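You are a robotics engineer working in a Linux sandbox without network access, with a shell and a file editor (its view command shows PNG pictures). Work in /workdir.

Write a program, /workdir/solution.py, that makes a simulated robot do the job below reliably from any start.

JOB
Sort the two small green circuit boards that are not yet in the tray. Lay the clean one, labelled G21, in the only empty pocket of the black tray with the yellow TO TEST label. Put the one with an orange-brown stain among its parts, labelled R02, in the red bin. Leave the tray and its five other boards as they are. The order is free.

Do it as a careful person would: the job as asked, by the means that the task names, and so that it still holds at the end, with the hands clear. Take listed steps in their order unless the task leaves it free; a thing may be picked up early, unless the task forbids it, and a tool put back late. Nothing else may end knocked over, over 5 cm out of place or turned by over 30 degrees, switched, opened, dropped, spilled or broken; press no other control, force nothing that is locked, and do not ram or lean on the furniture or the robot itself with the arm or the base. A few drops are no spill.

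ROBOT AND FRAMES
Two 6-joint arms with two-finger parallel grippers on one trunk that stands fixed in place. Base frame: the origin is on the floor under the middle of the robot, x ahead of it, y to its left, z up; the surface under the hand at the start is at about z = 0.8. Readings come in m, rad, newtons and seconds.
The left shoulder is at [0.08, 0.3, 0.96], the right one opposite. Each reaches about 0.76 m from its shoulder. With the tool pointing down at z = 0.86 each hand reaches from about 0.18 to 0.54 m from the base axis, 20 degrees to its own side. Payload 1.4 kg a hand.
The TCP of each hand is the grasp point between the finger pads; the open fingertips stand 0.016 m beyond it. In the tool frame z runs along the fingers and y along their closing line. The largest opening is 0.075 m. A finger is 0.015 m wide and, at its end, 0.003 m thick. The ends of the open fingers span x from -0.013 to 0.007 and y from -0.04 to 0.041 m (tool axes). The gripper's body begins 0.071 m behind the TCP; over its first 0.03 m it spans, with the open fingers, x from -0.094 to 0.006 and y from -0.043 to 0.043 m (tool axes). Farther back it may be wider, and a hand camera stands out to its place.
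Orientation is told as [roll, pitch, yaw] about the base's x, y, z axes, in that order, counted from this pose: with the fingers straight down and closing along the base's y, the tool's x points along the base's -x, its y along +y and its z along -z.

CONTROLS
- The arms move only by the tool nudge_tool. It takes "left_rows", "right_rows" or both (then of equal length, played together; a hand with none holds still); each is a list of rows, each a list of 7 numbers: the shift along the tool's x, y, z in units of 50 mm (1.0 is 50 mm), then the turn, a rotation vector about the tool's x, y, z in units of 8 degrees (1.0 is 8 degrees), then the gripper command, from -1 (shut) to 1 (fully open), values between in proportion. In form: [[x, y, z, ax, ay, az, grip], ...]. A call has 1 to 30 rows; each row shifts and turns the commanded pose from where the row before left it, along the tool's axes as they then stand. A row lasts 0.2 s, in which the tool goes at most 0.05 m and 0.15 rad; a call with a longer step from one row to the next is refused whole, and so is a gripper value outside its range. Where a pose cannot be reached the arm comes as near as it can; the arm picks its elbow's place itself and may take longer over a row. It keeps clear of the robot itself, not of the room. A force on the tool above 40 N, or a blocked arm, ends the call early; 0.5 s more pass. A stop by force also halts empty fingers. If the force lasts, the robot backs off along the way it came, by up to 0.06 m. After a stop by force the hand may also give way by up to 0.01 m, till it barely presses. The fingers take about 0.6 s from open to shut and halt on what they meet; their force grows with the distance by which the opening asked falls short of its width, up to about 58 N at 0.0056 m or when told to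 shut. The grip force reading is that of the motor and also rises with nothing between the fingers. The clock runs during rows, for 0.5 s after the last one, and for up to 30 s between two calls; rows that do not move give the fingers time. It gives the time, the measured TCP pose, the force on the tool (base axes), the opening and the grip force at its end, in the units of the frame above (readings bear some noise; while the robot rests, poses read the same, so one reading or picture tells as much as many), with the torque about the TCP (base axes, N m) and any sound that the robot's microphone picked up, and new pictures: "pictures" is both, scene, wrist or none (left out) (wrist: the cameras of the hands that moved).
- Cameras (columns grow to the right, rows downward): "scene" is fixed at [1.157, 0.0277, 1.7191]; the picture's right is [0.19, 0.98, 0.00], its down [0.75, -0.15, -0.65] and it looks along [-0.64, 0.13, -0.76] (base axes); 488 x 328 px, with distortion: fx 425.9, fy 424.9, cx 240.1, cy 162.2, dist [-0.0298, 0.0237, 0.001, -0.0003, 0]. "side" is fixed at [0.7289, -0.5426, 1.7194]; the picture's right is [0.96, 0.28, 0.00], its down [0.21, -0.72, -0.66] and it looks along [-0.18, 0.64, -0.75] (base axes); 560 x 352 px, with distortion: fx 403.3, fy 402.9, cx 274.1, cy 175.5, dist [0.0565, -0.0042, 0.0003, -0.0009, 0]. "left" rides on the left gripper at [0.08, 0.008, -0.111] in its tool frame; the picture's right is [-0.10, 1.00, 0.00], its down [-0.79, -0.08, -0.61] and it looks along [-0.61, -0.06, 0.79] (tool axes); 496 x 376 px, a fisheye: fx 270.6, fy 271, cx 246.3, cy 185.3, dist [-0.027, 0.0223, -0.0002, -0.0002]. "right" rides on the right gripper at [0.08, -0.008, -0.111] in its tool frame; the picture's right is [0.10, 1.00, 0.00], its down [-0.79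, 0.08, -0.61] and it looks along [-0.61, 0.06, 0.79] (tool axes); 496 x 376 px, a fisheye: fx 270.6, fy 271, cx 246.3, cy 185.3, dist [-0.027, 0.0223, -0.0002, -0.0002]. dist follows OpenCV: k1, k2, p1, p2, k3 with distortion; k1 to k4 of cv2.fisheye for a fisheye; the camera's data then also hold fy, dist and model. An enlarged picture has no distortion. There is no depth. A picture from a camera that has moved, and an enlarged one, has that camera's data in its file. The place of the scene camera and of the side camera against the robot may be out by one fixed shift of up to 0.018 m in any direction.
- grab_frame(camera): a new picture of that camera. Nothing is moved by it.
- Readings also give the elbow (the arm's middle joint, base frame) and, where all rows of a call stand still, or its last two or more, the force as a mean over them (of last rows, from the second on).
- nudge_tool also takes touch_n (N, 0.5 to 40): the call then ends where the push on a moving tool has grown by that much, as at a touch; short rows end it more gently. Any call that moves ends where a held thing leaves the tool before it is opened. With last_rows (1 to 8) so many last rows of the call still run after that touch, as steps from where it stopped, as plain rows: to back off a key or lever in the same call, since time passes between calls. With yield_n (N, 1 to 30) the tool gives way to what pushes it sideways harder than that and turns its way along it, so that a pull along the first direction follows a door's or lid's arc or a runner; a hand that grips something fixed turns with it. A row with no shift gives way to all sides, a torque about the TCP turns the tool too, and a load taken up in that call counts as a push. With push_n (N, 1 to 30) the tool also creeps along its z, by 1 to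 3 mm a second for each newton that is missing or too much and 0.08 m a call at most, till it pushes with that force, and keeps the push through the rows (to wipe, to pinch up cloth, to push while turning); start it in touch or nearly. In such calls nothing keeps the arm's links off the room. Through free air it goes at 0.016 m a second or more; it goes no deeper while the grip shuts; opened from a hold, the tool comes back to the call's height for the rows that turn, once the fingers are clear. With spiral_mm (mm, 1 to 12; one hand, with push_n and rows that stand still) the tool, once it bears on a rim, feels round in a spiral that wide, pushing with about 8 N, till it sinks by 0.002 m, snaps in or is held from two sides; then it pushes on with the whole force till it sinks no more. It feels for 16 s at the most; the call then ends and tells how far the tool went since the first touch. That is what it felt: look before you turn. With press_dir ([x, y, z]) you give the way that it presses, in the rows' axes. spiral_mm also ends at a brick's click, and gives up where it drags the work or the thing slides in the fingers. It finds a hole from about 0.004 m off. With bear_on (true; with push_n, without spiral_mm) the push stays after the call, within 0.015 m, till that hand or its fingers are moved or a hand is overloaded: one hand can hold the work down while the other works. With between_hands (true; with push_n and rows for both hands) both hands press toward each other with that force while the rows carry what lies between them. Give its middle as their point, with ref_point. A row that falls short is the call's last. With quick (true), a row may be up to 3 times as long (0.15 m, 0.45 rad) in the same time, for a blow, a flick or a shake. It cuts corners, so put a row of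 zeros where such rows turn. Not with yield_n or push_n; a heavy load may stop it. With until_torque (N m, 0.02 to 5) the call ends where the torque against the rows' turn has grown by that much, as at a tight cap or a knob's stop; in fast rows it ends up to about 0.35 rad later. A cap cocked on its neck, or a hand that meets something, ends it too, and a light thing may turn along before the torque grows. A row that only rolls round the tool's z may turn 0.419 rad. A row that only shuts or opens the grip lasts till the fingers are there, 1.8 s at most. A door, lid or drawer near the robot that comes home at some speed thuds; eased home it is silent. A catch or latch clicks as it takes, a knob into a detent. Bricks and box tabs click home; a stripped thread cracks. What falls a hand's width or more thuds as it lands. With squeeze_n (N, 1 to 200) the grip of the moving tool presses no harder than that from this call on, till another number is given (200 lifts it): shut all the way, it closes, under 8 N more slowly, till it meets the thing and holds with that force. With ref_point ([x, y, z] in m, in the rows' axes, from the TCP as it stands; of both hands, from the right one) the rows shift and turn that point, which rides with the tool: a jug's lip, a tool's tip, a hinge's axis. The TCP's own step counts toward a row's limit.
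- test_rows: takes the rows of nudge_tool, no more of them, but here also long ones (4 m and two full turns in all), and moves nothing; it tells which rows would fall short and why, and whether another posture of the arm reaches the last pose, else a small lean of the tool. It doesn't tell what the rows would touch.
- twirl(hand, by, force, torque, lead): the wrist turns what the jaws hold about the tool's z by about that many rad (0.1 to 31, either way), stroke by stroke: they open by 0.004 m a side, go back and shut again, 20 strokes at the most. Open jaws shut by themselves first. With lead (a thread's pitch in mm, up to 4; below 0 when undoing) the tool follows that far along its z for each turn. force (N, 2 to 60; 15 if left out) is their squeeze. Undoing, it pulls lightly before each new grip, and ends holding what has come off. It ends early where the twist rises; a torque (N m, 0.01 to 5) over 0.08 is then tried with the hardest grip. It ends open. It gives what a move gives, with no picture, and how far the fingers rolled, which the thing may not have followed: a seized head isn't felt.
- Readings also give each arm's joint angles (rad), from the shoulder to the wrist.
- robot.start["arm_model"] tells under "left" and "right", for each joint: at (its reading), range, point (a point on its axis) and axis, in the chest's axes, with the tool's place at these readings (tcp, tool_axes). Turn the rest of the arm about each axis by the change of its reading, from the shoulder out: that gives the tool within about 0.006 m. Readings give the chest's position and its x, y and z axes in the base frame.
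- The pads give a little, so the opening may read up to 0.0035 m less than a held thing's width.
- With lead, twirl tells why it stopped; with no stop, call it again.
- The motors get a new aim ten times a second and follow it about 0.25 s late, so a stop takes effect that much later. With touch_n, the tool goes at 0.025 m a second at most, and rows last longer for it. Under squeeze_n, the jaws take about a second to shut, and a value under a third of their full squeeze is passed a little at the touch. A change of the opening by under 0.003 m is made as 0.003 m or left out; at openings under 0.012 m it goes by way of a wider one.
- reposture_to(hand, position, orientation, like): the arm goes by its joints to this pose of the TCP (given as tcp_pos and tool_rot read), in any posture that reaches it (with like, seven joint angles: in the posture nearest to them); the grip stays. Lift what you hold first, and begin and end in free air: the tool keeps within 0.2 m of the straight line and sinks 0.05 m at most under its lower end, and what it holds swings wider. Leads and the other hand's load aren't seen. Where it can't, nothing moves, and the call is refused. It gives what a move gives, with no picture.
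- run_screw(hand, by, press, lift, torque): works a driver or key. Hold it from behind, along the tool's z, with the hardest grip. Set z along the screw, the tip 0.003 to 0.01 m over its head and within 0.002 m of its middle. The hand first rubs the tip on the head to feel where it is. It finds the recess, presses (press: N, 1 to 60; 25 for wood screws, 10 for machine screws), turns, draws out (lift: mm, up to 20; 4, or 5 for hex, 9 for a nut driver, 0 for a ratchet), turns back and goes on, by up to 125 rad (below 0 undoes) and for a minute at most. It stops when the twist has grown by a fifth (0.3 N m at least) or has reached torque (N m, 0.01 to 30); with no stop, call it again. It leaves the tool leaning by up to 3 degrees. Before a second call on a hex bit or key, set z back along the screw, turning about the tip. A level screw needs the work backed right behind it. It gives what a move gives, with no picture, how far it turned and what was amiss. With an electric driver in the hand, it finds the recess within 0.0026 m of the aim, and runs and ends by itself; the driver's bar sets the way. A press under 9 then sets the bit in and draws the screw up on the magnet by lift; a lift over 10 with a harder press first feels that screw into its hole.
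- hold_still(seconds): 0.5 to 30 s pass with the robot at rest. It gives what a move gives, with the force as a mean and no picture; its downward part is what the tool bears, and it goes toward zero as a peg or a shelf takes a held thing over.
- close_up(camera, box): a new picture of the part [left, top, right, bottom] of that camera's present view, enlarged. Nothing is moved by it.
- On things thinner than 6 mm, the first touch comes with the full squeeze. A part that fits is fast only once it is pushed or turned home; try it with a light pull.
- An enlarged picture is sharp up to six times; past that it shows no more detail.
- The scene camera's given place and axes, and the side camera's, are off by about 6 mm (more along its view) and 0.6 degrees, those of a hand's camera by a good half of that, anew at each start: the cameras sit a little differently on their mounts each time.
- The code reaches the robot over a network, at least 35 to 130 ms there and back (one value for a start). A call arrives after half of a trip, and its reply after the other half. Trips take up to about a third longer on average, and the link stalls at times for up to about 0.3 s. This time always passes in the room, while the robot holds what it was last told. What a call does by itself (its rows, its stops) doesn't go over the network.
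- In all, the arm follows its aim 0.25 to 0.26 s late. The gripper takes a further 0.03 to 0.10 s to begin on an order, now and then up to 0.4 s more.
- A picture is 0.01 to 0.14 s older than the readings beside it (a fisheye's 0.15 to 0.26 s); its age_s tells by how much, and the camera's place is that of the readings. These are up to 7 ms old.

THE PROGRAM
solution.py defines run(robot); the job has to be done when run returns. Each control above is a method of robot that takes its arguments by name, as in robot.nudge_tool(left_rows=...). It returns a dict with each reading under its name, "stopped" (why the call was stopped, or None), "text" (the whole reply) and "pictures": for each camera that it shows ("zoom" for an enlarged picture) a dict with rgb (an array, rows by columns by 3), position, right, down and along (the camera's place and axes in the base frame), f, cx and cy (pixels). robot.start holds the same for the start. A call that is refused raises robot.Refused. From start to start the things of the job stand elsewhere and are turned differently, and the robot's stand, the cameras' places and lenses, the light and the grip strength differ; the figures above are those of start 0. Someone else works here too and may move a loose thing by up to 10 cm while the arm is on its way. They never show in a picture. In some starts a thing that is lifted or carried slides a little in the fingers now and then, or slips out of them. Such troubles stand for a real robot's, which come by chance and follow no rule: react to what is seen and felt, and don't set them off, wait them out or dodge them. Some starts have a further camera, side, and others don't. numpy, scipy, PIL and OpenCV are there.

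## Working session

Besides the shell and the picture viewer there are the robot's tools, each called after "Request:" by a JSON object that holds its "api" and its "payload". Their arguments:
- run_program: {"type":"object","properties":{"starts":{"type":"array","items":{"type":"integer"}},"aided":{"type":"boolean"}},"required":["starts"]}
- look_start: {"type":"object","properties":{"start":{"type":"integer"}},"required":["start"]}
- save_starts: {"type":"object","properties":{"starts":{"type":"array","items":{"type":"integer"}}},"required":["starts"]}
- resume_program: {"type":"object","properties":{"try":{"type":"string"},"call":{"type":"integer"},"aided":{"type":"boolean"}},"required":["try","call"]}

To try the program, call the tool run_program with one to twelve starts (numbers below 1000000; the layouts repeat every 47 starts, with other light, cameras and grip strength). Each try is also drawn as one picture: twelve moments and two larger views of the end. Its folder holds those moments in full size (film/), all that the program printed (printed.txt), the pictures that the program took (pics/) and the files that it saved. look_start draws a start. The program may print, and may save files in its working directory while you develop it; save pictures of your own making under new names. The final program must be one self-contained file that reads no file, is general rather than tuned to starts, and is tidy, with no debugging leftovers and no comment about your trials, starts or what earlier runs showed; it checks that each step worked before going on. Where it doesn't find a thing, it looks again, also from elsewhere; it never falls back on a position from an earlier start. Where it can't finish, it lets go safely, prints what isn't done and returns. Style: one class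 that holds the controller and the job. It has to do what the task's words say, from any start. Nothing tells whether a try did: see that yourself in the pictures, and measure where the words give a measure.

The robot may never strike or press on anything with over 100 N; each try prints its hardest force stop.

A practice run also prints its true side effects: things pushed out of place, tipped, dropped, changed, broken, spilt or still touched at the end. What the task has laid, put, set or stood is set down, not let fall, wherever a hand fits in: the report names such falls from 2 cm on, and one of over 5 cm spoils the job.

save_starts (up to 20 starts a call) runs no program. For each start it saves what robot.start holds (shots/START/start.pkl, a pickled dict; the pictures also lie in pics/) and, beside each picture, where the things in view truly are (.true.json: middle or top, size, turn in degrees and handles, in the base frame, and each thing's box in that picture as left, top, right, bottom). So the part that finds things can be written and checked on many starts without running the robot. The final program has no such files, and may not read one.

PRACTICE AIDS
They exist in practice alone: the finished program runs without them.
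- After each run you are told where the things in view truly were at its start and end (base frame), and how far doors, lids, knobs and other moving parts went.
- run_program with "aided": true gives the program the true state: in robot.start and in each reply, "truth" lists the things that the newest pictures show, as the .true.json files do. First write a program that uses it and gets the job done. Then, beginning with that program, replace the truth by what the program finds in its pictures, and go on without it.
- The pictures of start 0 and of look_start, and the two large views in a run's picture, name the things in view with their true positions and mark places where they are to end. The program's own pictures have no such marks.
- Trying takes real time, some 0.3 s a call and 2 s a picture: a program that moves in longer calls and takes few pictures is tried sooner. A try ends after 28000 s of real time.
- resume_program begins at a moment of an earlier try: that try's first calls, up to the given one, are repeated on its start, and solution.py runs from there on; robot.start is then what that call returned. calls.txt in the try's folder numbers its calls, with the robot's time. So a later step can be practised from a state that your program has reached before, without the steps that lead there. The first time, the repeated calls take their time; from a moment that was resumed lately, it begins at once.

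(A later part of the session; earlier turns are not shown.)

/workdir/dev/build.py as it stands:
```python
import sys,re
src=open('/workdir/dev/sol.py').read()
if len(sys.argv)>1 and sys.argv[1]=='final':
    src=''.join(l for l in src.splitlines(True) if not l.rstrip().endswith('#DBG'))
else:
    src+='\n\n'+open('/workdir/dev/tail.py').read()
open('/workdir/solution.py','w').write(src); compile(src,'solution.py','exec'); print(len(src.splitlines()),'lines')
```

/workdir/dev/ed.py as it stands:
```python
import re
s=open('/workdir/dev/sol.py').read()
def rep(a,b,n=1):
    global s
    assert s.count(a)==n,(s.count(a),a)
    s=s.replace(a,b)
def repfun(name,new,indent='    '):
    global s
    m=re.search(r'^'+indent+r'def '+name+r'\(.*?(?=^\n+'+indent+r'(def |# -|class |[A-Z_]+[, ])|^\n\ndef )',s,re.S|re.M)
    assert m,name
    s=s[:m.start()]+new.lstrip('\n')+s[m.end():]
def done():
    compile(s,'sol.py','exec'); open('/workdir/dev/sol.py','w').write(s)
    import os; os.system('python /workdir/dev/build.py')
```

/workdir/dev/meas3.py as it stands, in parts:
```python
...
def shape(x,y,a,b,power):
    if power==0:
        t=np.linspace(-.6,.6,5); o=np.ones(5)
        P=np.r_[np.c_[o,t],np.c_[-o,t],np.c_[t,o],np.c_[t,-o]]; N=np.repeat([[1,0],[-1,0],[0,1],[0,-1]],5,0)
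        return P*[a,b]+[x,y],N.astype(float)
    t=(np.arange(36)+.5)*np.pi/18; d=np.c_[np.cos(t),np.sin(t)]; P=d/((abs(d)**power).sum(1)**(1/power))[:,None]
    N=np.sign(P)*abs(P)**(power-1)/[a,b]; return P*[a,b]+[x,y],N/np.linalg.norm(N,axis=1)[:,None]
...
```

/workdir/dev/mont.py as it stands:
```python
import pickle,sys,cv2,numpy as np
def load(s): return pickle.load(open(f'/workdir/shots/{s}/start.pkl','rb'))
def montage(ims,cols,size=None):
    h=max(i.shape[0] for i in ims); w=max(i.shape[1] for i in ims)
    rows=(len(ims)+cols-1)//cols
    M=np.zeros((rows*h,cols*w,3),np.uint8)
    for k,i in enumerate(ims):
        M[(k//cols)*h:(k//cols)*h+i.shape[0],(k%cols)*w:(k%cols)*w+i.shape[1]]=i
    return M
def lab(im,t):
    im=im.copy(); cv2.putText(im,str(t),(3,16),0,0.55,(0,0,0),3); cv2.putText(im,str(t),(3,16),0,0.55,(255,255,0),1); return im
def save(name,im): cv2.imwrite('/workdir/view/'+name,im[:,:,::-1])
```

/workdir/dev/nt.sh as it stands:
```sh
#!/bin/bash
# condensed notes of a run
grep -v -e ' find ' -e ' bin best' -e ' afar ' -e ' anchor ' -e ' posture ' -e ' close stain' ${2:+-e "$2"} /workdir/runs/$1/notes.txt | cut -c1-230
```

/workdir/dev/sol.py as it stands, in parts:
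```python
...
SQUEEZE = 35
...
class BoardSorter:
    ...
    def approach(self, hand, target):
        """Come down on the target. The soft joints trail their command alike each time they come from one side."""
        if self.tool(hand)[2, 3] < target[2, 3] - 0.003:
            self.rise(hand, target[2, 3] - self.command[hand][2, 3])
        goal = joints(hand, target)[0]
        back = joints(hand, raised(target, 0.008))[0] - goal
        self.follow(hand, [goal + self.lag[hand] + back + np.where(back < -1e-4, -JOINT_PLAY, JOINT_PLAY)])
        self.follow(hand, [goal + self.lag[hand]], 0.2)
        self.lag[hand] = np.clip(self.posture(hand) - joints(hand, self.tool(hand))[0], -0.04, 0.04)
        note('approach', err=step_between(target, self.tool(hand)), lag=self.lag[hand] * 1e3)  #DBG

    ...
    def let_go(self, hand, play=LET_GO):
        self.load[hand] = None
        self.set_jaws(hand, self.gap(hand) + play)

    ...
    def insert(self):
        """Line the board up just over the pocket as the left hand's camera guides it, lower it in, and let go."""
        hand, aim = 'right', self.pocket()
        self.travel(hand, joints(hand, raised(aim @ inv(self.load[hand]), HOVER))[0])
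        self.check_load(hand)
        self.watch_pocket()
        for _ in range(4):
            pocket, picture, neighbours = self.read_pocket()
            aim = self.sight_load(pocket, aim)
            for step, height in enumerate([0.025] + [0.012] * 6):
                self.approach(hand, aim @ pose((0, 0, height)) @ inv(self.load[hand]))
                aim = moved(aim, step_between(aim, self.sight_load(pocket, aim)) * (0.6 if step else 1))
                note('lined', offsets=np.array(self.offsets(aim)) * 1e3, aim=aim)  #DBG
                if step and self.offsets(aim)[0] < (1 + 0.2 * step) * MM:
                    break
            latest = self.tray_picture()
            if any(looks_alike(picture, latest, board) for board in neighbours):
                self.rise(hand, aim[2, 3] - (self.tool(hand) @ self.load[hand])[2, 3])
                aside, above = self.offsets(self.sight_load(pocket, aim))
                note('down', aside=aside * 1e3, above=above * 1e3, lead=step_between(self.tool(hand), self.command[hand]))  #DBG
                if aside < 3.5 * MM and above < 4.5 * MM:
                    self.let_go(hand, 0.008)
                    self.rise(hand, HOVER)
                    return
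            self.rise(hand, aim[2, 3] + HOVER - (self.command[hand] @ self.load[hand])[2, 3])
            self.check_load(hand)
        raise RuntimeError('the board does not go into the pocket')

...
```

View /workdir/runs/009_start2/film.png

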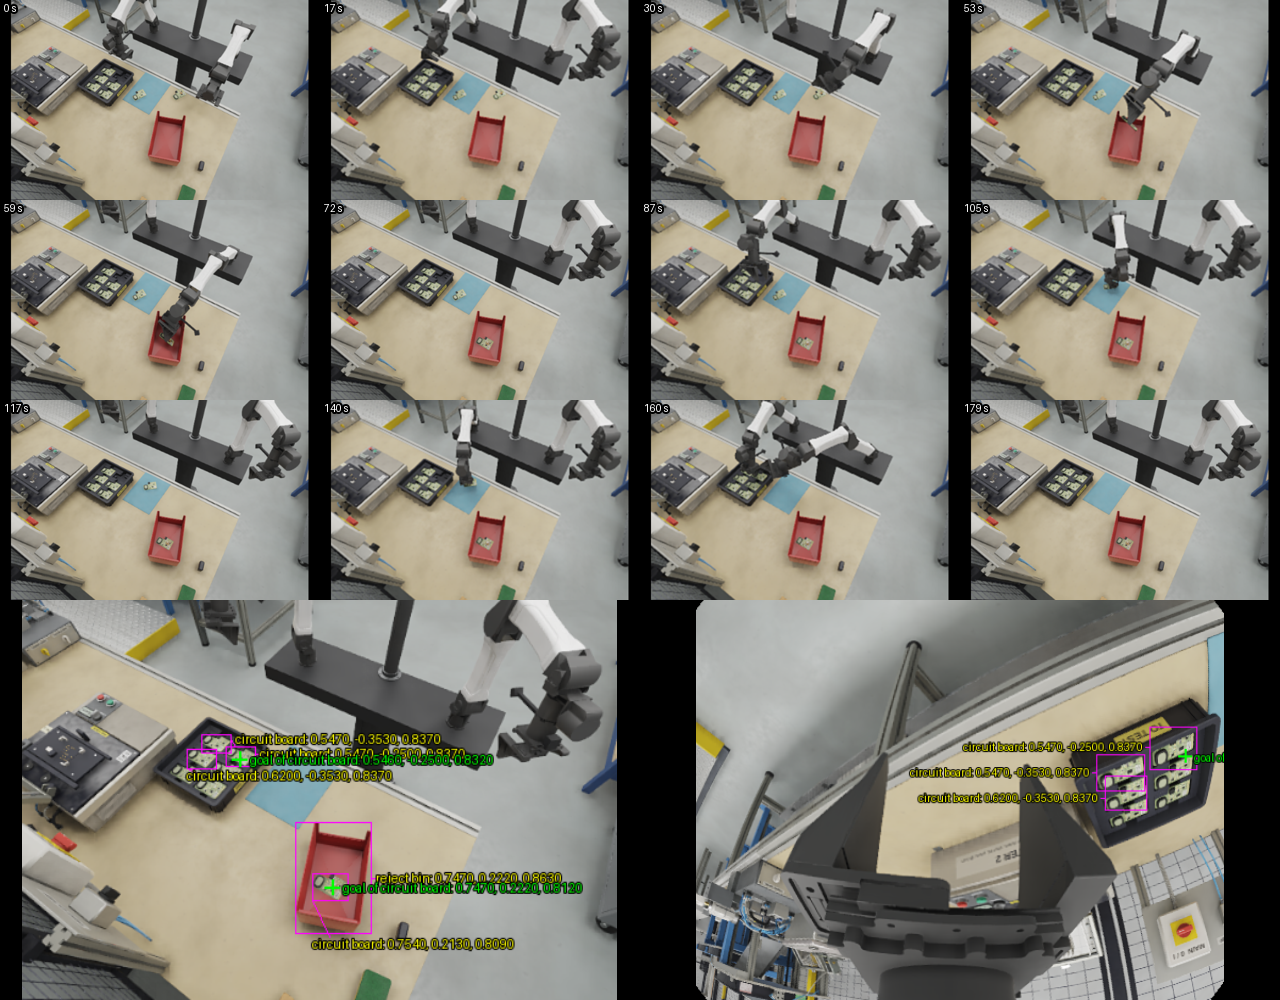

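```bash
cd /workdir/dev; python - <<'E'
from ed import *
rep("self.let_go(hand, 0.008)","self.let_go(hand, 0.005)")
rep("lag=self.lag[hand] * 1e3)","lag=list(np.round(self.lag[hand] * 1e3)))")
done()
E
```

```text
1327 lines
```

Request:
{"api": "run_program", "payload": {"starts": [9,0,1,13,18,20], "aided": true}}

```text
start 9: the program ran to its end; ended at 232 s after 137 calls; force stops 0; side effects: none; picture: runs/010_start9/film.png
truly, at the start (base frame, m): circuit board middle [0.699, 0.079, 0.808], turned -139.0 degrees; feed tray free pocket top [0.666, -0.148, 0.832], turned 180.0 degrees; circuit board middle [0.588, 0.253, 0.805], turned -44.0 degrees; reject bin middle [0.821, 0.279, 0.862], turned 116.0 degrees; circuit board middle [0.667, -0.252, 0.837], turned 180.0 degrees; circuit board middle [0.74, -0.251, 0.837], turned -180.0 degrees; small board tray middle [0.74, -0.2, 0.832], turned 180.0 degrees; rework mat middle [0.65, 0.05, 0.801], turned 180.0 degrees; nest brush middle [0.72, 0.48, 0.824], turned -168.0 degrees; circuit board middle [0.74, -0.148, 0.837], turned 180.0 degrees; near tester start button middle [0.602, -0.632, 0.931], slid to -0.0 (shut 0.0, open 0.004); near tester power switch middle [0.666, -0.623, 0.936], turned to 90.0 degrees (shut 0.0, open 90.0); circuit board middle [0.813, -0.251, 0.837], turned -180.0 degrees; near tester reset button middle [0.602, -0.678, 0.931], slid to -0.0 (shut 0.0, open 0.004); circuit board middle [0.814, -0.149, 0.837], turned 180.0 degrees
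truly, at the end (base frame, m): circuit board middle [0.699, 0.079, 0.808], turned -139.0 degrees; feed tray free pocket top [0.666, -0.148, 0.832], turned 180.0 degrees; circuit board middle [0.862, 0.288, 0.809], turned -157.0 degrees; reject bin middle [0.851, 0.283, 0.863], turned 115.0 degrees; near tester start button middle [0.602, -0.632, 0.931], slid to -0.0 (shut 0.0, open 0.004); near tester reset button middle [0.602, -0.678, 0.931], slid to -0.0 (shut 0.0, open 0.004)
truly, parts that move: near tester start button slides from 0 (shut) to 4 (open) mm: -0 at the start, -0 to -0 on the way, -0 at the end; near tester power switch turns from 0 (shut) to 90 (open) degrees: 90 at the start, 90 to 90 on the way, 90 at the end; near tester reset button slides from 0 (shut) to 4 (open) mm: -0 at the start, -0 to -0 on the way, -0 at the end; main switch turns from 0 (shut) to 90 (open) degrees: 90 at the start, 90 to 90 on the way, 90 at the end; near tester probe nest slides from 0 (shut) to 4 (open) mm: -0 at the start, -0 to -0 on the way, -0 at the end; tray clamp air switch turns from 0 (shut) to 90 (open) degrees: 0 at the start, 0 to 0 on the way, 0 at the end; spray bottle trigger turns from 0 (shut) to 20 (open) degrees: -0 at the start, -0 to -0 on the way, -0 at the end
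66 Trouble: no grip reaches the clean board.
76 Trouble: no grip reaches the clean board.
86 Trouble: no grip reaches the clean board.
96 Trouble: no grip reaches the clean board.
106 Trouble: no grip reaches the clean board.
116 Trouble: no grip reaches the clean board.
126 Trouble: no grip reaches the clean board.
136 Trouble: no grip reaches the clean board.
138 Not done: The clean board is not in its pocket.
calls 138 pictures 81 real 321 s cpu 47

start 0: the program ran to its end; ended at 512 s after 384 calls; force stops 0; side effects: board g was dropped, not set down; picture: runs/010_start0/film.png
truly, at the start (base frame, m): circuit board middle [0.647, 0.118, 0.808], turned -108.0 degrees; feed tray free pocket top [0.63, -0.148, 0.832], turned 180.0 degrees; circuit board middle [0.414, 0.176, 0.805], turned -63.0 degrees; reject bin middle [0.728, 0.313, 0.862], turned -69.0 degrees; circuit board middle [0.631, -0.252, 0.837], turned 180.0 degrees; circuit board middle [0.704, -0.251, 0.837], turned -180.0 degrees; small board tray middle [0.704, -0.2, 0.832], turned 180.0 degrees; rework mat middle [0.614, 0.05, 0.801], turned 180.0 degrees; circuit board middle [0.704, -0.148, 0.837], turned 180.0 degrees; circuit board middle [0.777, -0.251, 0.837], turned -180.0 degrees; circuit board middle [0.778, -0.149, 0.837], turned 180.0 degrees; nest brush middle [0.77, 0.48, 0.824], turned -168.0 degrees; near tester start button middle [0.652, -0.632, 0.931], slid to -0.0 (shut 0.0, open 0.004)
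truly, at the end (base frame, m): circuit board middle [0.577, -0.024, 0.808], turned -175.0 degrees; feed tray free pocket top [0.63, -0.148, 0.832], turned 180.0 degrees; circuit board middle [0.714, 0.303, 0.809], turned -171.0 degrees; reject bin middle [0.728, 0.313, 0.863], turned -69.0 degrees; near tester start button middle [0.652, -0.632, 0.931], slid to -0.0 (shut 0.0, open 0.004)
truly, parts that move: near tester start button slides from 0 (shut) to 4 (open) mm: -0 at the start, -0 to -0 on the way, -0 at the end; near tester power switch turns from 0 (shut) to 90 (open) degrees: 90 at the start, 90 to 90 on the way, 90 at the end; main switch turns from 0 (shut) to 90 (open) degrees: 90 at the start, 90 to 90 on the way, 90 at the end; near tester probe nest slides from 0 (shut) to 4 (open) mm: -0 at the start, -0 to -0 on the way, -0 at the end; tray clamp air switch turns from 0 (shut) to 90 (open) degrees: 0 at the start, 0 to 0 on the way, 0 at the end; near tester reset button slides from 0 (shut) to 4 (open) mm: -0 at the start, -0 to -0 on the way, -0 at the end
130 Trouble: the tray is not where it was.
176 Trouble: the board slipped out of the fingers.
212 Trouble: the tray is not where it was.
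260 Trouble: the tray is not where it was.
310 Trouble: the tray is not where it was.
354 Trouble: the board slipped out of the fingers.
382 Trouble: the board slipped out of the fingers.
385 Not done: The clean board is not in its pocket.
calls 385 pictures 192 real 688 s cpu 73

start 1: the program ran to its end; ended at 650 s after 465 calls; force stops 0; side effects: none; picture: runs/010_start1/film.png
truly, at the start (base frame, m): circuit board middle [0.577, 0.002, 0.808], turned -86.0 degrees; feed tray free pocket top [0.629, -0.248, 0.832], turned 180.0 degrees; circuit board middle [0.444, 0.118, 0.805], turned 122.0 degrees; reject bin middle [0.72, 0.195, 0.862], turned -71.0 degrees; circuit board middle [0.63, -0.352, 0.837], turned 180.0 degrees; nest brush middle [0.67, 0.38, 0.824], turned -168.0 degrees; small board tray middle [0.703, -0.3, 0.832], turned 180.0 degrees; circuit board middle [0.703, -0.351, 0.837], turned -180.0 degrees; circuit board middle [0.703, -0.248, 0.837], turned 180.0 degrees; rework mat middle [0.613, -0.05, 0.801], turned -180.0 degrees; circuit board middle [0.776, -0.351, 0.837], turned -180.0 degrees; circuit board middle [0.777, -0.249, 0.837], turned 180.0 degrees; sponge middle [0.83, 0.38, 0.816]
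truly, at the end (base frame, m): circuit board middle [0.629, -0.249, 0.837], turned -179.0 degrees; feed tray free pocket top [0.629, -0.249, 0.832], turned -180.0 degrees; circuit board middle [0.697, 0.186, 0.809], turned 23.0 degrees; reject bin middle [0.72, 0.195, 0.863], turned -71.0 degrees; circuit board middle [0.63, -0.353, 0.837], turned -180.0 degrees
truly, parts that move: near tester power switch turns from 0 (shut) to 90 (open) degrees: 90 at the start, 90 to 90 on the way, 90 at the end; main switch turns from 0 (shut) to 90 (open) degrees: 90 at the start, 90 to 90 on the way, 90 at the end; tray clamp air switch turns from 0 (shut) to 90 (open) degrees: 0 at the start, 0 to 0 on the way, 0 at the end; near tester probe nest slides from 0 (shut) to 4 (open) mm: -0 at the start, -0 to -0 on the way, -0 at the end; near tester start button slides from 0 (shut) to 4 (open) mm: -0 at the start, -0 to -0 on the way, -0 at the end; near tester reset button slides from 0 (shut) to 4 (open) mm: -0 at the start, -0 to -0 on the way, -0 at the end; spray bottle trigger turns from 0 (shut) to 20 (open) degrees: -0 at the start, -0 to -0 on the way, -0 at the end
27 Trouble: the board is not where it was.
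130 Trouble: the tray is not where it was.
183 Trouble: the tray is not where it was.
231 Trouble: the tray is not where it was.
282 Trouble: the tray is not where it was.
333 Trouble: the tray is not where it was.
379 Trouble: the tray is not where it was.
calls 466 pictures 246 real 874 s cpu 94

start 13: the program ran to its end; ended at 264 s after 138 calls; force stops 0; side effects: none; picture: runs/010_start13/film.png
truly, at the start (base frame, m): circuit board middle [0.646, 0.005, 0.808], turned -143.0 degrees; feed tray free pocket top [0.617, -0.148, 0.832], turned 180.0 degrees; circuit board middle [0.427, 0.324, 0.805], turned 157.0 degrees; reject bin middle [0.649, 0.321, 0.862], turned 88.0 degrees; circuit board middle [0.618, -0.252, 0.837], turned 180.0 degrees; circuit board middle [0.691, -0.251, 0.837], turned -180.0 degrees; small board tray middle [0.691, -0.2, 0.832], turned 180.0 degrees; rework mat middle [0.601, 0.05, 0.801], turned -180.0 degrees; circuit board middle [0.691, -0.148, 0.837], turned 180.0 degrees; circuit board middle [0.764, -0.251, 0.837], turned -180.0 degrees; circuit board middle [0.765, -0.149, 0.837], turned 180.0 degrees; nest brush middle [0.77, 0.48, 0.824], turned -168.0 degrees; near tester start button middle [0.652, -0.632, 0.931], slid to -0.0 (shut 0.0, open 0.004)
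truly, at the end (base frame, m): circuit board middle [0.646, 0.005, 0.808], turned -143.0 degrees; feed tray free pocket top [0.617, -0.148, 0.832], turned 180.0 degrees; circuit board middle [0.656, 0.317, 0.809], turned 18.0 degrees; reject bin middle [0.649, 0.321, 0.863], turned 88.0 degrees; near tester start button middle [0.652, -0.632, 0.931], slid to -0.0 (shut 0.0, open 0.004)
truly, parts that move: near tester start button slides from 0 (shut) to 4 (open) mm: -0 at the start, -0 to -0 on the way, -0 at the end; near tester power switch turns from 0 (shut) to 90 (open) degrees: 90 at the start, 90 to 90 on the way, 90 at the end; near tester probe nest slides from 0 (shut) to 4 (open) mm: -0 at the start, -0 to -0 on the way, -0 at the end; near tester reset button slides from 0 (shut) to 4 (open) mm: -0 at the start, -0 to -0 on the way, -0 at the end
67 Trouble: no grip reaches the clean board.
77 Trouble: no grip reaches the clean board.
87 Trouble: no grip reaches the clean board.
97 Trouble: no grip reaches the clean board.
107 Trouble: no grip reaches the clean board.
117 Trouble: no grip reaches the clean board.
127 Trouble: no grip reaches the clean board.
137 Trouble: no grip reaches the clean board.
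139 Not done: The clean board is not in its pocket.
calls 139 pictures 83 real 369 s cpu 77

start 18: the program ran to its end; ended at 222 s after 131 calls; force stops 0; side effects: none; picture: runs/010_start18/film.png
truly, at the start (base frame, m): circuit board middle [0.661, 0.011, 0.808], turned -113.0 degrees; feed tray free pocket top [0.599, -0.198, 0.832], turned 180.0 degrees; circuit board middle [0.542, 0.249, 0.805], turned -37.0 degrees; reject bin middle [0.768, 0.28, 0.862], turned 176.0 degrees; circuit board middle [0.6, -0.302, 0.837], turned 180.0 degrees; circuit board middle [0.673, -0.301, 0.837], turned -180.0 degrees; small board tray middle [0.673, -0.25, 0.832], turned 180.0 degrees; circuit board middle [0.673, -0.198, 0.837], turned 180.0 degrees; circuit board middle [0.746, -0.301, 0.837], turned -180.0 degrees; rework mat middle [0.583, 0.0, 0.801], turned 180.0 degrees; circuit board middle [0.747, -0.199, 0.837], turned 180.0 degrees; nest brush middle [0.77, 0.43, 0.824], turned -168.0 degrees
truly, at the end (base frame, m): circuit board middle [0.661, 0.011, 0.808], turned -113.0 degrees; feed tray free pocket top [0.599, -0.198, 0.832], turned 180.0 degrees; circuit board middle [0.79, 0.261, 0.809], turned -155.0 degrees; reject bin middle [0.768, 0.28, 0.863], turned 176.0 degrees; circuit board middle [0.6, -0.302, 0.837], turned 180.0 degrees
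truly, parts that move: near tester start button slides from 0 (shut) to 4 (open) mm: -0 at the start, -0 to -0 on the way, -0 at the end; near tester power switch turns from 0 (shut) to 90 (open) degrees: 90 at the start, 90 to 90 on the way, 90 at the end; near tester probe nest slides from 0 (shut) to 4 (open) mm: -0 at the start, -0 to -0 on the way, -0 at the end; near tester reset button slides from 0 (shut) to 4 (open) mm: -0 at the start, -0 to -0 on the way, -0 at the end; spray bottle trigger turns from 0 (shut) to 20 (open) degrees: -0 at the start, -0 to -0 on the way, -0 at the end; tray clamp air switch turns from 0 (shut) to 90 (open) degrees: 0 at the start, 0 to 0 on the way, 0 at the end
60 Trouble: no grip reaches the clean board.
70 Trouble: no grip reaches the clean board.
80 Trouble: no grip reaches the clean board.
90 Trouble: no grip reaches the clean board.
100 Trouble: no grip reaches the clean board.
110 Trouble: no grip reaches the clean board.
120 Trouble: no grip reaches the clean board.
130 Trouble: no grip reaches the clean board.
132 Not done: The clean board is not in its pocket.
calls 132 pictures 77 real 302 s cpu 45

start 20: the program ran to its end; ended at 581 s after 378 calls; force stops 0; side effects: board g tipped; picture: runs/010_start20/film.png
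truly, at the start (base frame, m): circuit board middle [0.62, -0.082, 0.808], turned -17.0 degrees; feed tray free pocket top [0.546, -0.256, 0.832], turned 180.0 degrees; circuit board middle [0.449, 0.149, 0.805], turned 84.0 degrees; reject bin middle [0.777, 0.175, 0.862], turned 115.0 degrees; circuit board middle [0.547, -0.36, 0.837], turned 180.0 degrees; small board tray middle [0.62, -0.308, 0.832], turned 180.0 degrees; circuit board middle [0.62, -0.256, 0.837], turned 180.0 degrees; circuit board middle [0.62, -0.359, 0.837], turned -180.0 degrees; rework mat middle [0.53, -0.058, 0.801], turned -180.0 degrees; circuit board middle [0.694, -0.257, 0.837], turned 180.0 degrees; circuit board middle [0.693, -0.359, 0.837], turned -180.0 degrees; nest brush middle [0.77, 0.43, 0.824], turned -168.0 degrees
truly, at the end (base frame, m): circuit board middle [0.52, -0.158, 0.842], turned -166.0 degrees; feed tray free pocket top [0.547, -0.256, 0.832], turned -180.0 degrees; circuit board middle [0.78, 0.144, 0.809], turned -42.0 degrees; reject bin middle [0.777, 0.175, 0.863], turned 115.0 degrees; circuit board middle [0.547, -0.36, 0.837], turned -180.0 degrees; circuit board middle [0.62, -0.36, 0.837], turned -180.0 degrees; small board tray middle [0.62, -0.308, 0.832], turned -180.0 degrees
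truly, parts that move: near tester start button slides from 0 (shut) to 4 (open) mm: -0 at the start, -0 to -0 on the way, -0 at the end; near tester power switch turns from 0 (shut) to 90 (open) degrees: 90 at the start, 90 to 90 on the way, 90 at the end; near tester reset button slides from 0 (shut) to 4 (open) mm: -0 at the start, -0 to -0 on the way, -0 at the end; near tester probe nest slides from 0 (shut) to 4 (open) mm: -0 at the start, -0 to -0 on the way, -0 at the end; tray clamp air switch turns from 0 (shut) to 90 (open) degrees: 0 at the start, 0 to 0 on the way, 0 at the end; main switch turns from 0 (shut) to 90 (open) degrees: 90 at the start, 90 to 90 on the way, 90 at the end
85 Trouble: the fingers do not come to lie round the board.
101 Trouble: the board is not where it was.
155 Trouble: the board slipped out of the fingers.
226 Trouble: the fingers do not come to lie round the board.
271 Trouble: the board is not to be seen.
309 Trouble: the board is not to be seen.
376 Trouble: the fingers do not come to lie round the board.
379 Not done: The clean board is not in its pocket.
calls 379 pictures 204 real 724 s cpu 110
```

```bash
cd /workdir
for s in 9 13 18; do echo "== $s"; dev/nt.sh 010_start$s ' travel ' | sed -n 1,60p | grep -e tray -e located -e plan -e release -e covered -e 'grip hand' | head -12; done
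```

```text
== 9
 17 tray spot=[0.744 -0.197] n=5 layout=<0.7417 -0.1919 0.8419 y-178.1 t1.8> cell=4
 17 tray tray=<0.7381 -0.1960 0.8365 y-178.1 t0.0> z=0.838 error=(-1.9 4.0 4.5|0.0 0.0 1.9)
 25 located board=<0.5883 0.2555 0.8063 y-42.8 t0.0> error=(0.3 2.5 1.3|-0.0 -0.0 1.2) bin=(5.1 3.0 -62.0|0.0 0.0 -0.6)
 25 grip hand=left cost=0.762 grip=edge0:-90 lean 30
 39 release z=0.118 tilt=38.4 apart=0.0175 inside=0.0275
 43 release z=0.129 tilt=44.5 apart=0.0173 inside=0.0246
 52 released true=[ 9.8 51.7 77. ] y-93.0 t44 lead=(1.4 1.3 -5.4|0.1 0.1 -0.1)
 57 covered area={scene:438 side:1.25e+03}
 66 located board=<0.6992 0.0809 0.8084 y-137.8 t0.0> error=(0.2 1.9 0.4|-0.0 0.0 1.2) bin=(6.0 3.4 -63.0|0.0 0.0 0.3)
 66 plan costs=[inf inf inf] hand=right grip=speaker+0 lean -20 n=342
 76 located board=<0.6999 0.0809 0.8083 y-137.8 t0.0> error=(0.9 1.9 0.3|-0.0 0.0 1.2) bin=(5.9 3.3 -63.0|0.0 0.0 0.1)
 76 plan costs=[inf inf inf] hand=right grip=speaker+0 lean -20 n=324
== 13
 14 tray spot=[0.696 -0.197] n=5 layout=<0.6861 -0.1947 0.8248 y-178.5 t2.3> cell=4
 14 tray tray=<0.6939 -0.1923 0.8365 y-178.5 t0.0> z=0.829 error=(2.9 7.7 4.5|0.0 0.0 1.5)
 27 located board=<0.4251 0.3207 0.8005 y154.5 t0.0> error=(-1.9 -3.3 -4.5|0.0 -0.0 -2.5) bin=(-13.5 5.1 -62.0|0.0 0.0 1.0)
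 27 grip hand=left cost=0.702 grip=edge-1:-90 lean -20
 41 release z=0.0333 tilt=38.8 apart=0.0153 inside=0.024
 51 released true=[ -6.8  -6.2 -19. ] y3.0 t35 lead=(-0.9 -0.7 -6.7|0.2 0.4 0.1)
 56 covered area={scene:4.32e+03 side:3.33e+03}
 67 located board=<0.6572 0.0072 0.7996 y-141.8 t0.0> error=(11.2 2.2 -8.4|-0.0 0.0 1.2) bin=(7.6 0.2 -63.0|0.0 0.0 0.8)
 67 plan costs=[inf inf inf] hand=right grip=speaker+0 lean -20 n=846
 77 located board=<0.6560 0.0081 0.7988 y-142.0 t0.0> error=(10.0 3.1 -9.2|-0.0 0.0 1.0) bin=(7.6 0.9 -63.0|0.0 0.0 -0.1)
 77 plan costs=[inf inf inf] hand=right grip=speaker+0 lean -20 n=846
 87 located board=<0.6564 0.0088 0.7994 y-141.8 t0.0> error=(10.4 3.8 -8.6|-0.0 0.0 1.2) bin=(7.7 -0.1 -63.0|0.0 0.0 1.0)
== 18
 14 tray spot=[0.694 -0.258] n=5 layout=<0.6681 -0.2430 0.8256 y-179.6 t2.1> cell=4
 14 tray tray=<0.6754 -0.2432 0.8365 y-179.6 t0.0> z=0.828 error=(2.4 6.8 4.5|0.0 0.0 0.4)
 22 located board=<0.5466 0.2422 0.8087 y-34.1 t0.0> error=(4.6 -6.8 3.7|-0.0 -0.0 2.9) bin=(5.2 0.6 -62.0|0.0 0.0 0.4)
 22 grip hand=left cost=0.19 grip=edge0:-90 lean 15
 37 release z=0.111 tilt=46.4 apart=0.0178 inside=0.0368
 46 released true=[ 5.9 44.5 58. ] y-96.0 t46 lead=(2.2 -0.0 -6.9|0.1 0.4 0.3)
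 51 covered area={scene:2.99e+03 side:970}
 60 located board=<0.6672 0.0138 0.8004 y-113.5 t0.0> error=(6.2 2.8 -7.6|-0.0 0.0 -0.5) bin=(6.2 2.0 -63.0|0.0 0.0 -0.3)
 60 plan costs=[inf inf inf] hand=right grip=speaker+0 lean -20 n=414
 70 located board=<0.6640 0.0129 0.7989 y-113.7 t0.0> error=(3.0 1.9 -9.1|-0.0 0.0 -0.7) bin=(6.8 1.7 -63.0|0.0 0.0 -0.9)
 70 plan costs=[inf inf inf] hand=right grip=speaker+0 lean -20 n=414
 80 located board=<0.6678 0.0143 0.7999 y-113.6 t0.0> error=(6.8 3.3 -8.1|-0.0 0.0 -0.6) bin=(5.3 1.7 -63.0|0.0 0.0 0.5)
```

```bash
cd /workdir; dev/nt.sh 010_start0 ' travel \| approach \| fingers ' | sed -n 12,200p | cut -c1-170
```

```text
 45 released true=[  3.5 -27.1   7. ] y-175.0 t38 lead=(0.3 1.1 -4.2|-0.0 0.3 -0.2)
 50 covered area={scene:3.02e+03 side:0}
 58 located board=<0.6459 0.1216 0.8024 y-107.6 t0.0> error=(-1.1 3.6 -5.6|-0.0 -0.0 0.4) bin=(-8.6 -0.7 -63.0|0.0 0.0 0.6)
 58 plan costs=[inf 13.2 inf] hand=left grip=edge0:-90 lean 40 place=<0.4900 -0.0600 0.8045 y-160.0 t0.0> n=846
 61 pick error=(-5.3 -0.2 62.3|-0.5 -2.4 -1.0) height=62.1 true=[647. 118. 808.] y-108.0 t0
 64 pick error=(-2.6 1.6 9.6|0.4 0.4 -0.0) height=9.53 true=[647. 118. 808.] y-108.0 t0
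 66 pick error=(-2.3 1.7 2.1|0.4 0.0 -0.1) height=2.06 true=[647. 118. 808.] y-108.0 t0
 68 pick error=(-2.0 1.7 2.0|0.1 0.1 -0.3) height=1.99 true=[647. 118. 808.] y-108.0 t0
 69 closed gap=55 force=35
 71 load off=(-0.4 0.7 -1.6|-0.3 0.0 0.4) gap=55
 73 load off=(-0.4 0.9 -1.7|-0.4 0.2 0.3) gap=55
 88 located board=<0.4988 -0.0672 0.8010 y-164.8 t0.0> error=(10.8 -5.2 -7.0|0.0 0.0 -4.8) bin=(-8.1 -1.2 -63.0|0.0 0.0 -1.0)
 88 plan costs=[3.72] hand=right grip=speaker+0 lean 40 n=846
 92 pick error=(6.6 -11.8 46.4|-4.6 -1.2 -0.9) height=47.4 true=[488. -62. 808.] y-160.0 t3
 95 pick error=(1.2 4.5 22.0|0.2 -1.4 -0.0) height=21.6 true=[488. -62. 808.] y-160.0 t3
 98 pick error=(-0.7 -0.6 12.2|-0.1 0.6 0.6) height=12.1 true=[488. -62. 808.] y-160.0 t3
100 pick error=(0.3 -0.3 2.0|0.1 0.2 -0.1) height=2.04 true=[489. -61. 808.] y-160.0 t3
102 pick error=(0.1 -0.0 1.8|0.2 -0.1 -1.6) height=1.81 true=[490. -61. 808.] y-158.0 t3
103 closed gap=23.8 force=33.7
105 load off=(3.1 -0.1 -1.5|-0.9 -2.1 3.5) gap=23.8
107 load off=(3.2 -0.1 -1.5|-0.9 -2.4 3.6) gap=23.8
113 cells rest={0:(0.1 0.8 0.4|-0.2 -0.8 -0.0) 2:(0.2 -0.8 -0.7|-0.1 -0.7 0.1) 5:(-0.3 -0.0 0.1|-0.4 -0.8 0.5)} off=(-9.7 2.2 -6.8|-0.4 1.4 3.3)
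114 sight offset=(-4.6 2.0 59.2|1.5 0.4 1.7) true=[-5.  1. 64.] y-179.0 t2
117 sight offset=(-0.2 -2.0 25.0|0.5 0.2 -0.2) true=[ 0. -3. 31.] y179.0 t0
117 lined offsets=[2.13 25.5] aim=<0.6368 -0.1446 0.8329 y175.1 t2.3>
120 sight offset=(0.8 -2.7 13.6|-0.7 0.4 0.3) true=[ 1. -3. 18.] y179.0 t1
120 lined offsets=[2.06 13.9] aim=<0.6367 -0.1456 0.8326 y174.8 t2.1>
123 sight offset=(0.4 0.2 10.6|0.1 -0.2 0.4) true=[ 0. -1. 16.] y180.0 t0
123 lined offsets=[0.396 10.9] aim=<0.6371 -0.1456 0.8329 y174.9 t2.0>
126 load off=(3.2 -0.1 -1.5|-0.9 -2.4 3.6) gap=23.8
130 PRINT text=Trouble: the tray is not where it was.
137 load off=(3.0 -0.1 -1.6|-0.9 -2.1 3.5) gap=23.8
154 tray spot=[0.719 -0.196] n=5 layout=<0.7012 -0.2019 0.8295 y176.3 t1.9> cell=4
154 tray tray=<0.7008 -0.2081 0.8365 y176.3 t0.0> z=0.832 error=(-3.2 -8.1 4.5|0.0 0.0 -3.7)
160 located board=<0.5789 0.0188 0.7992 y179.6 t0.0> error=(16.9 -0.2 -8.8|0.0 0.0 -4.4) bin=(-9.2 -1.2 -63.0|0.0 0.0 -0.3)
160 plan costs=[3.95] hand=right grip=speaker+0 lean 40 n=846
164 pick error=(11.9 -6.9 52.6|-1.1 -1.2 -1.3) height=53 true=[562.  19. 808.] y-176.0 t0
167 pick error=(1.7 5.2 16.1|0.2 -0.6 0.7) height=15.9 true=[562.  19. 808.] y-176.0 t0
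170 pick error=(0.7 -0.3 13.1|-0.2 0.1 0.1) height=13.1 true=[562.  19. 808.] y-176.0 t0
172 pick error=(2.1 0.1 1.8|0.1 0.4 0.5) height=1.82 true=[562.  19. 808.] y-176.0 t0
174 pick error=(2.7 0.5 1.7|0.2 0.0 0.5) height=1.75 true=[562.  19. 808.] y-176.0 t0
175 closed gap=23.8 force=34.2
176 PRINT text=Trouble: the board slipped out of the fingers.
187 located board=<0.5631 0.0138 0.8012 y-176.1 t0.0> error=(15.1 2.8 -6.8|0.0 0.0 -4.1) bin=(-8.2 -1.3 -63.0|0.0 0.0 0.1)
187 plan costs=[3.9] hand=right grip=speaker+0 lean 40 n=846
190 pick error=(11.6 -1.7 52.7|-0.8 -1.2 -0.6) height=53 true=[548.  11. 808.] y-172.0 t0
193 pick error=(-3.7 5.7 9.9|-0.9 0.4 0.0) height=9.67 true=[548.  11. 808.] y-172.0 t0
197 pick error=(0.8 0.6 14.0|0.5 -0.7 -0.2) height=14 true=[548.  11. 808.] y-172.0 t0
199 pick error=(2.4 1.6 1.6|0.4 -0.1 0.2) height=1.55 true=[548.  11. 808.] y-172.0 t0
201 pick error=(2.5 1.6 1.3|0.5 -0.2 0.3) height=1.25 true=[548.  11. 808.] y-172.0 t0
202 closed gap=23.8 force=33.8
204 load off=(3.9 -0.4 -2.0|0.4 -1.0 -0.0) gap=23.8
206 load off=(3.7 -0.5 -2.1|0.3 -0.8 -0.2) gap=23.8
212 PRINT text=Trouble: the tray is not where it was.
218 load off=(3.9 -0.4 -2.1|0.3 -0.6 -0.2) gap=23.8
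234 tray spot=[0.719 -0.196] n=5 layout=<0.7022 -0.2017 0.8238 y175.9 t4.4> cell=4
234 tray tray=<0.7165 -0.2048 0.8365 y175.9 t0.0> z=0.83 error=(12.5 -4.8 4.5|0.0 0.0 -4.1)
239 located board=<0.5816 0.0235 0.8019 y-179.2 t0.0> error=(15.6 3.5 -6.1|0.0 0.0 -4.2) bin=(-8.7 -1.8 -63.0|0.0 0.0 -0.8)
239 plan costs=[4.16] hand=right grip=speaker+0 lean 40 n=846
242 pick error=(12.5 -1.3 54.9|-0.2 -0.9 -1.2) height=55 true=[566.  20. 808.] y-175.0 t0
245 pick error=(-1.0 1.9 9.5|-1.2 0.2 1.3) height=9.46 true=[566.  20. 808.] y-175.0 t0
247 pick error=(0.1 2.6 2.2|-1.0 -0.3 1.0) height=2.12 true=[566.  20. 808.] y-175.0 t0
249 pick error=(1.6 3.1 2.3|-1.0 -0.2 1.3) height=2.18 true=[566.  20. 808.] y-175.0 t0
250 closed gap=24.2 force=34.1
252 load off=(3.6 -0.5 -1.4|-0.9 -1.1 0.2) gap=24.2
254 load off=(3.5 -0.5 -1.4|-0.9 -1.0 0.1) gap=24.2
260 PRINT text=Trouble: the tray is not where it was.
266 load off=(3.5 -0.5 -1.4|-0.9 -0.9 -0.3) gap=24.2
282 tray spot=[0.719 -0.196] n=5 layout=<0.7030 -0.2027 0.8240 y176.1 t4.1> cell=4
282 tray tray=<0.7163 -0.2041 0.8365 y176.1 t0.0> z=0.83 error=(12.3 -4.1 4.5|0.0 0.0 -3.9)
287 located board=<0.5802 0.0244 0.8020 y-179.9 t0.0> error=(15.2 2.4 -6.0|0.0 0.0 -3.9) bin=(-9.2 -0.8 -63.0|0.0 0.0 -0.1)
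287 plan costs=[4.15] hand=right grip=speaker+0 lean 40 n=846
290 pick error=(10.3 -3.6 53.4|-0.8 -0.6 -1.2) height=53.5 true=[565.  22. 808.] y-176.0 t0
293 pick error=(3.3 4.5 20.8|0.2 -1.3 1.0) height=20.7 true=[565.  22. 808.] y-176.0 t0
296 pick error=(-2.8 0.0 10.5|-0.2 0.8 0.1) height=10.5 true=[565.  22. 808.] y-176.0 t0
298 pick error=(-1.9 0.3 1.6|0.1 0.5 0.2) height=1.6 true=[565.  22. 808.] y-176.0 t0
300 pick error=(-1.3 0.8 1.8|0.2 0.1 -0.1) height=1.72 true=[565.  22. 808.] y-176.0 t0
301 closed gap=24.2 force=35.4
303 load off=(0.6 -0.4 -2.1|0.3 0.0 0.1) gap=24.2
305 load off=(0.4 -0.4 -2.1|0.4 -0.7 0.4) gap=24.2
310 PRINT text=Trouble: the tray is not where it was.
315 load off=(0.6 -0.5 -2.1|0.2 0.1 -0.1) gap=24.2
331 tray spot=[0.719 -0.196] n=5 layout=<0.7017 -0.2025 0.8239 y175.9 t4.3> cell=4
331 tray tray=<0.7159 -0.2052 0.8365 y175.9 t0.0> z=0.83 error=(11.9 -5.2 4.5|0.0 0.0 -4.1)
336 located board=<0.5805 0.0250 0.8023 y-179.8 t0.0> error=(15.5 4.0 -5.7|0.0 0.0 -4.8) bin=(-8.7 -2.2 -63.0|0.0 0.0 0.1)
336 plan costs=[4.2] hand=right grip=speaker+0 lean 40 n=828
339 pick error=(11.2 -0.7 53.6|-0.4 -1.0 -1.1) height=53.8 true=[565.  21. 808.] y-175.0 t0
342 pick error=(-1.9 3.3 9.9|-0.9 0.4 1.1) height=9.76 true=[565.  21. 808.] y-175.0 t0
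344 pick error=(0.0 3.7 2.2|-0.5 0.2 1.1) height=2.06 true=[565.  21. 808.] y-175.0 t0
348 pick error=(0.2 0.4 11.9|0.1 -0.6 -0.3) height=11.9 true=[565.  20. 808.] y-175.0 t0
350 pick error=(1.4 1.0 1.6|0.3 -0.4 0.0) height=1.6 true=[565.  20. 808.] y-175.0 t0
352 pick error=(1.6 1.3 1.7|0.4 -0.8 0.1) height=1.64 true=[565.  20. 808.] y-175.0 t0
353 closed gap=24.2 force=34.6
354 PRINT text=Trouble: the board slipped out of the fingers.
365 located board=<0.5671 0.0187 0.8022 y-177.3 t0.0> error=(15.1 3.7 -5.8|0.0 0.0 -4.3) bin=(-8.6 -0.7 -63.0|0.0 0.0 0.6)
365 plan costs=[3.74] hand=right grip=speaker+0 lean 40 n=846
368 pick error=(12.4 -2.5 54.3|-0.5 -1.2 -1.0) height=54.5 true=[552.  15. 808.] y-173.0 t0
371 pick error=(-1.9 6.2 19.3|0.3 -0.5 0.6) height=19.1 true=[552.  15. 808.] y-173.0 t0
374 pick error=(-0.4 -0.3 13.6|-0.4 -0.1 -0.4) height=13.6 true=[552.  15. 808.] y-173.0 t0
376 pick error=(2.5 0.6 1.9|-0.1 0.0 0.1) height=1.86 true=[553.  15. 808.] y-173.0 t0
378 pick error=(2.6 0.6 1.6|0.0 -0.1 0.2) height=1.58 true=[553.  15. 808.] y-173.0 t0
379 closed gap=23.8 force=34.1
381 load off=(4.4 -0.4 -1.8|-0.0 -0.8 0.3) gap=23.8
382 PRINT text=Trouble: the board slipped out of the fingers.
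385 PRINT text=Not done: The clean board is not in its pocket.
```

```bash
cd /workdir/dev; cat > pv.py <<'E'
import pickle,sys
from mont import *
# pv.py out size cols run:i,j,k run:...
out,size,cols=sys.argv[1],int(sys.argv[2]),int(sys.argv[3]); ims=[]
for a in sys.argv[4:]:
    run,idx=a.split(':'); L=pickle.load(open(f'/workdir/runs/{run}/log.pkl','rb'))
    for i in map(int,idx.split(',')):
        n,k,o=L[i]
        for c,p in (o.get('pictures') or {}).items():
            im=p['rgb']; f=size/max(im.shape[:2]); ims.append(lab(cv2.resize(im,None,fx=f,fy=f,interpolation=cv2.INTER_AREA),f'{run[-2:]} {i} {k.get("camera",c)}'))
save(out,montage(ims,cols))
E
grep -n ' find \|PRINT' ../runs/010_start0/notes.txt | awk '$2>=108 && $2<=130 || $2>=207 && $2<=212' | tr '\n' ';'; echo;  grep ' find \|PRINT' ../runs/010_start1/notes.txt | awk '$1>=120 && $1<=130 || $1>=178 && $1<=183' | tr '\n' ';'
python pv.py a.png 330 5 010_start0:109,110,111,112,123,126,127,128,129,208,209,210,211 010_start1:126,127,128,129,179,180,182
```

```text
122 find share=0.794;124 find share=0.801;128 find share=0.809;129 find share=0.401;130 find share=0.776;130 PRINT text=Trouble: the tray is not where it was.;181 find share=0.776;182 find share=0.303;183 find share=0.776;183 PRINT text=Trouble: the tray is not where it was.;
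```

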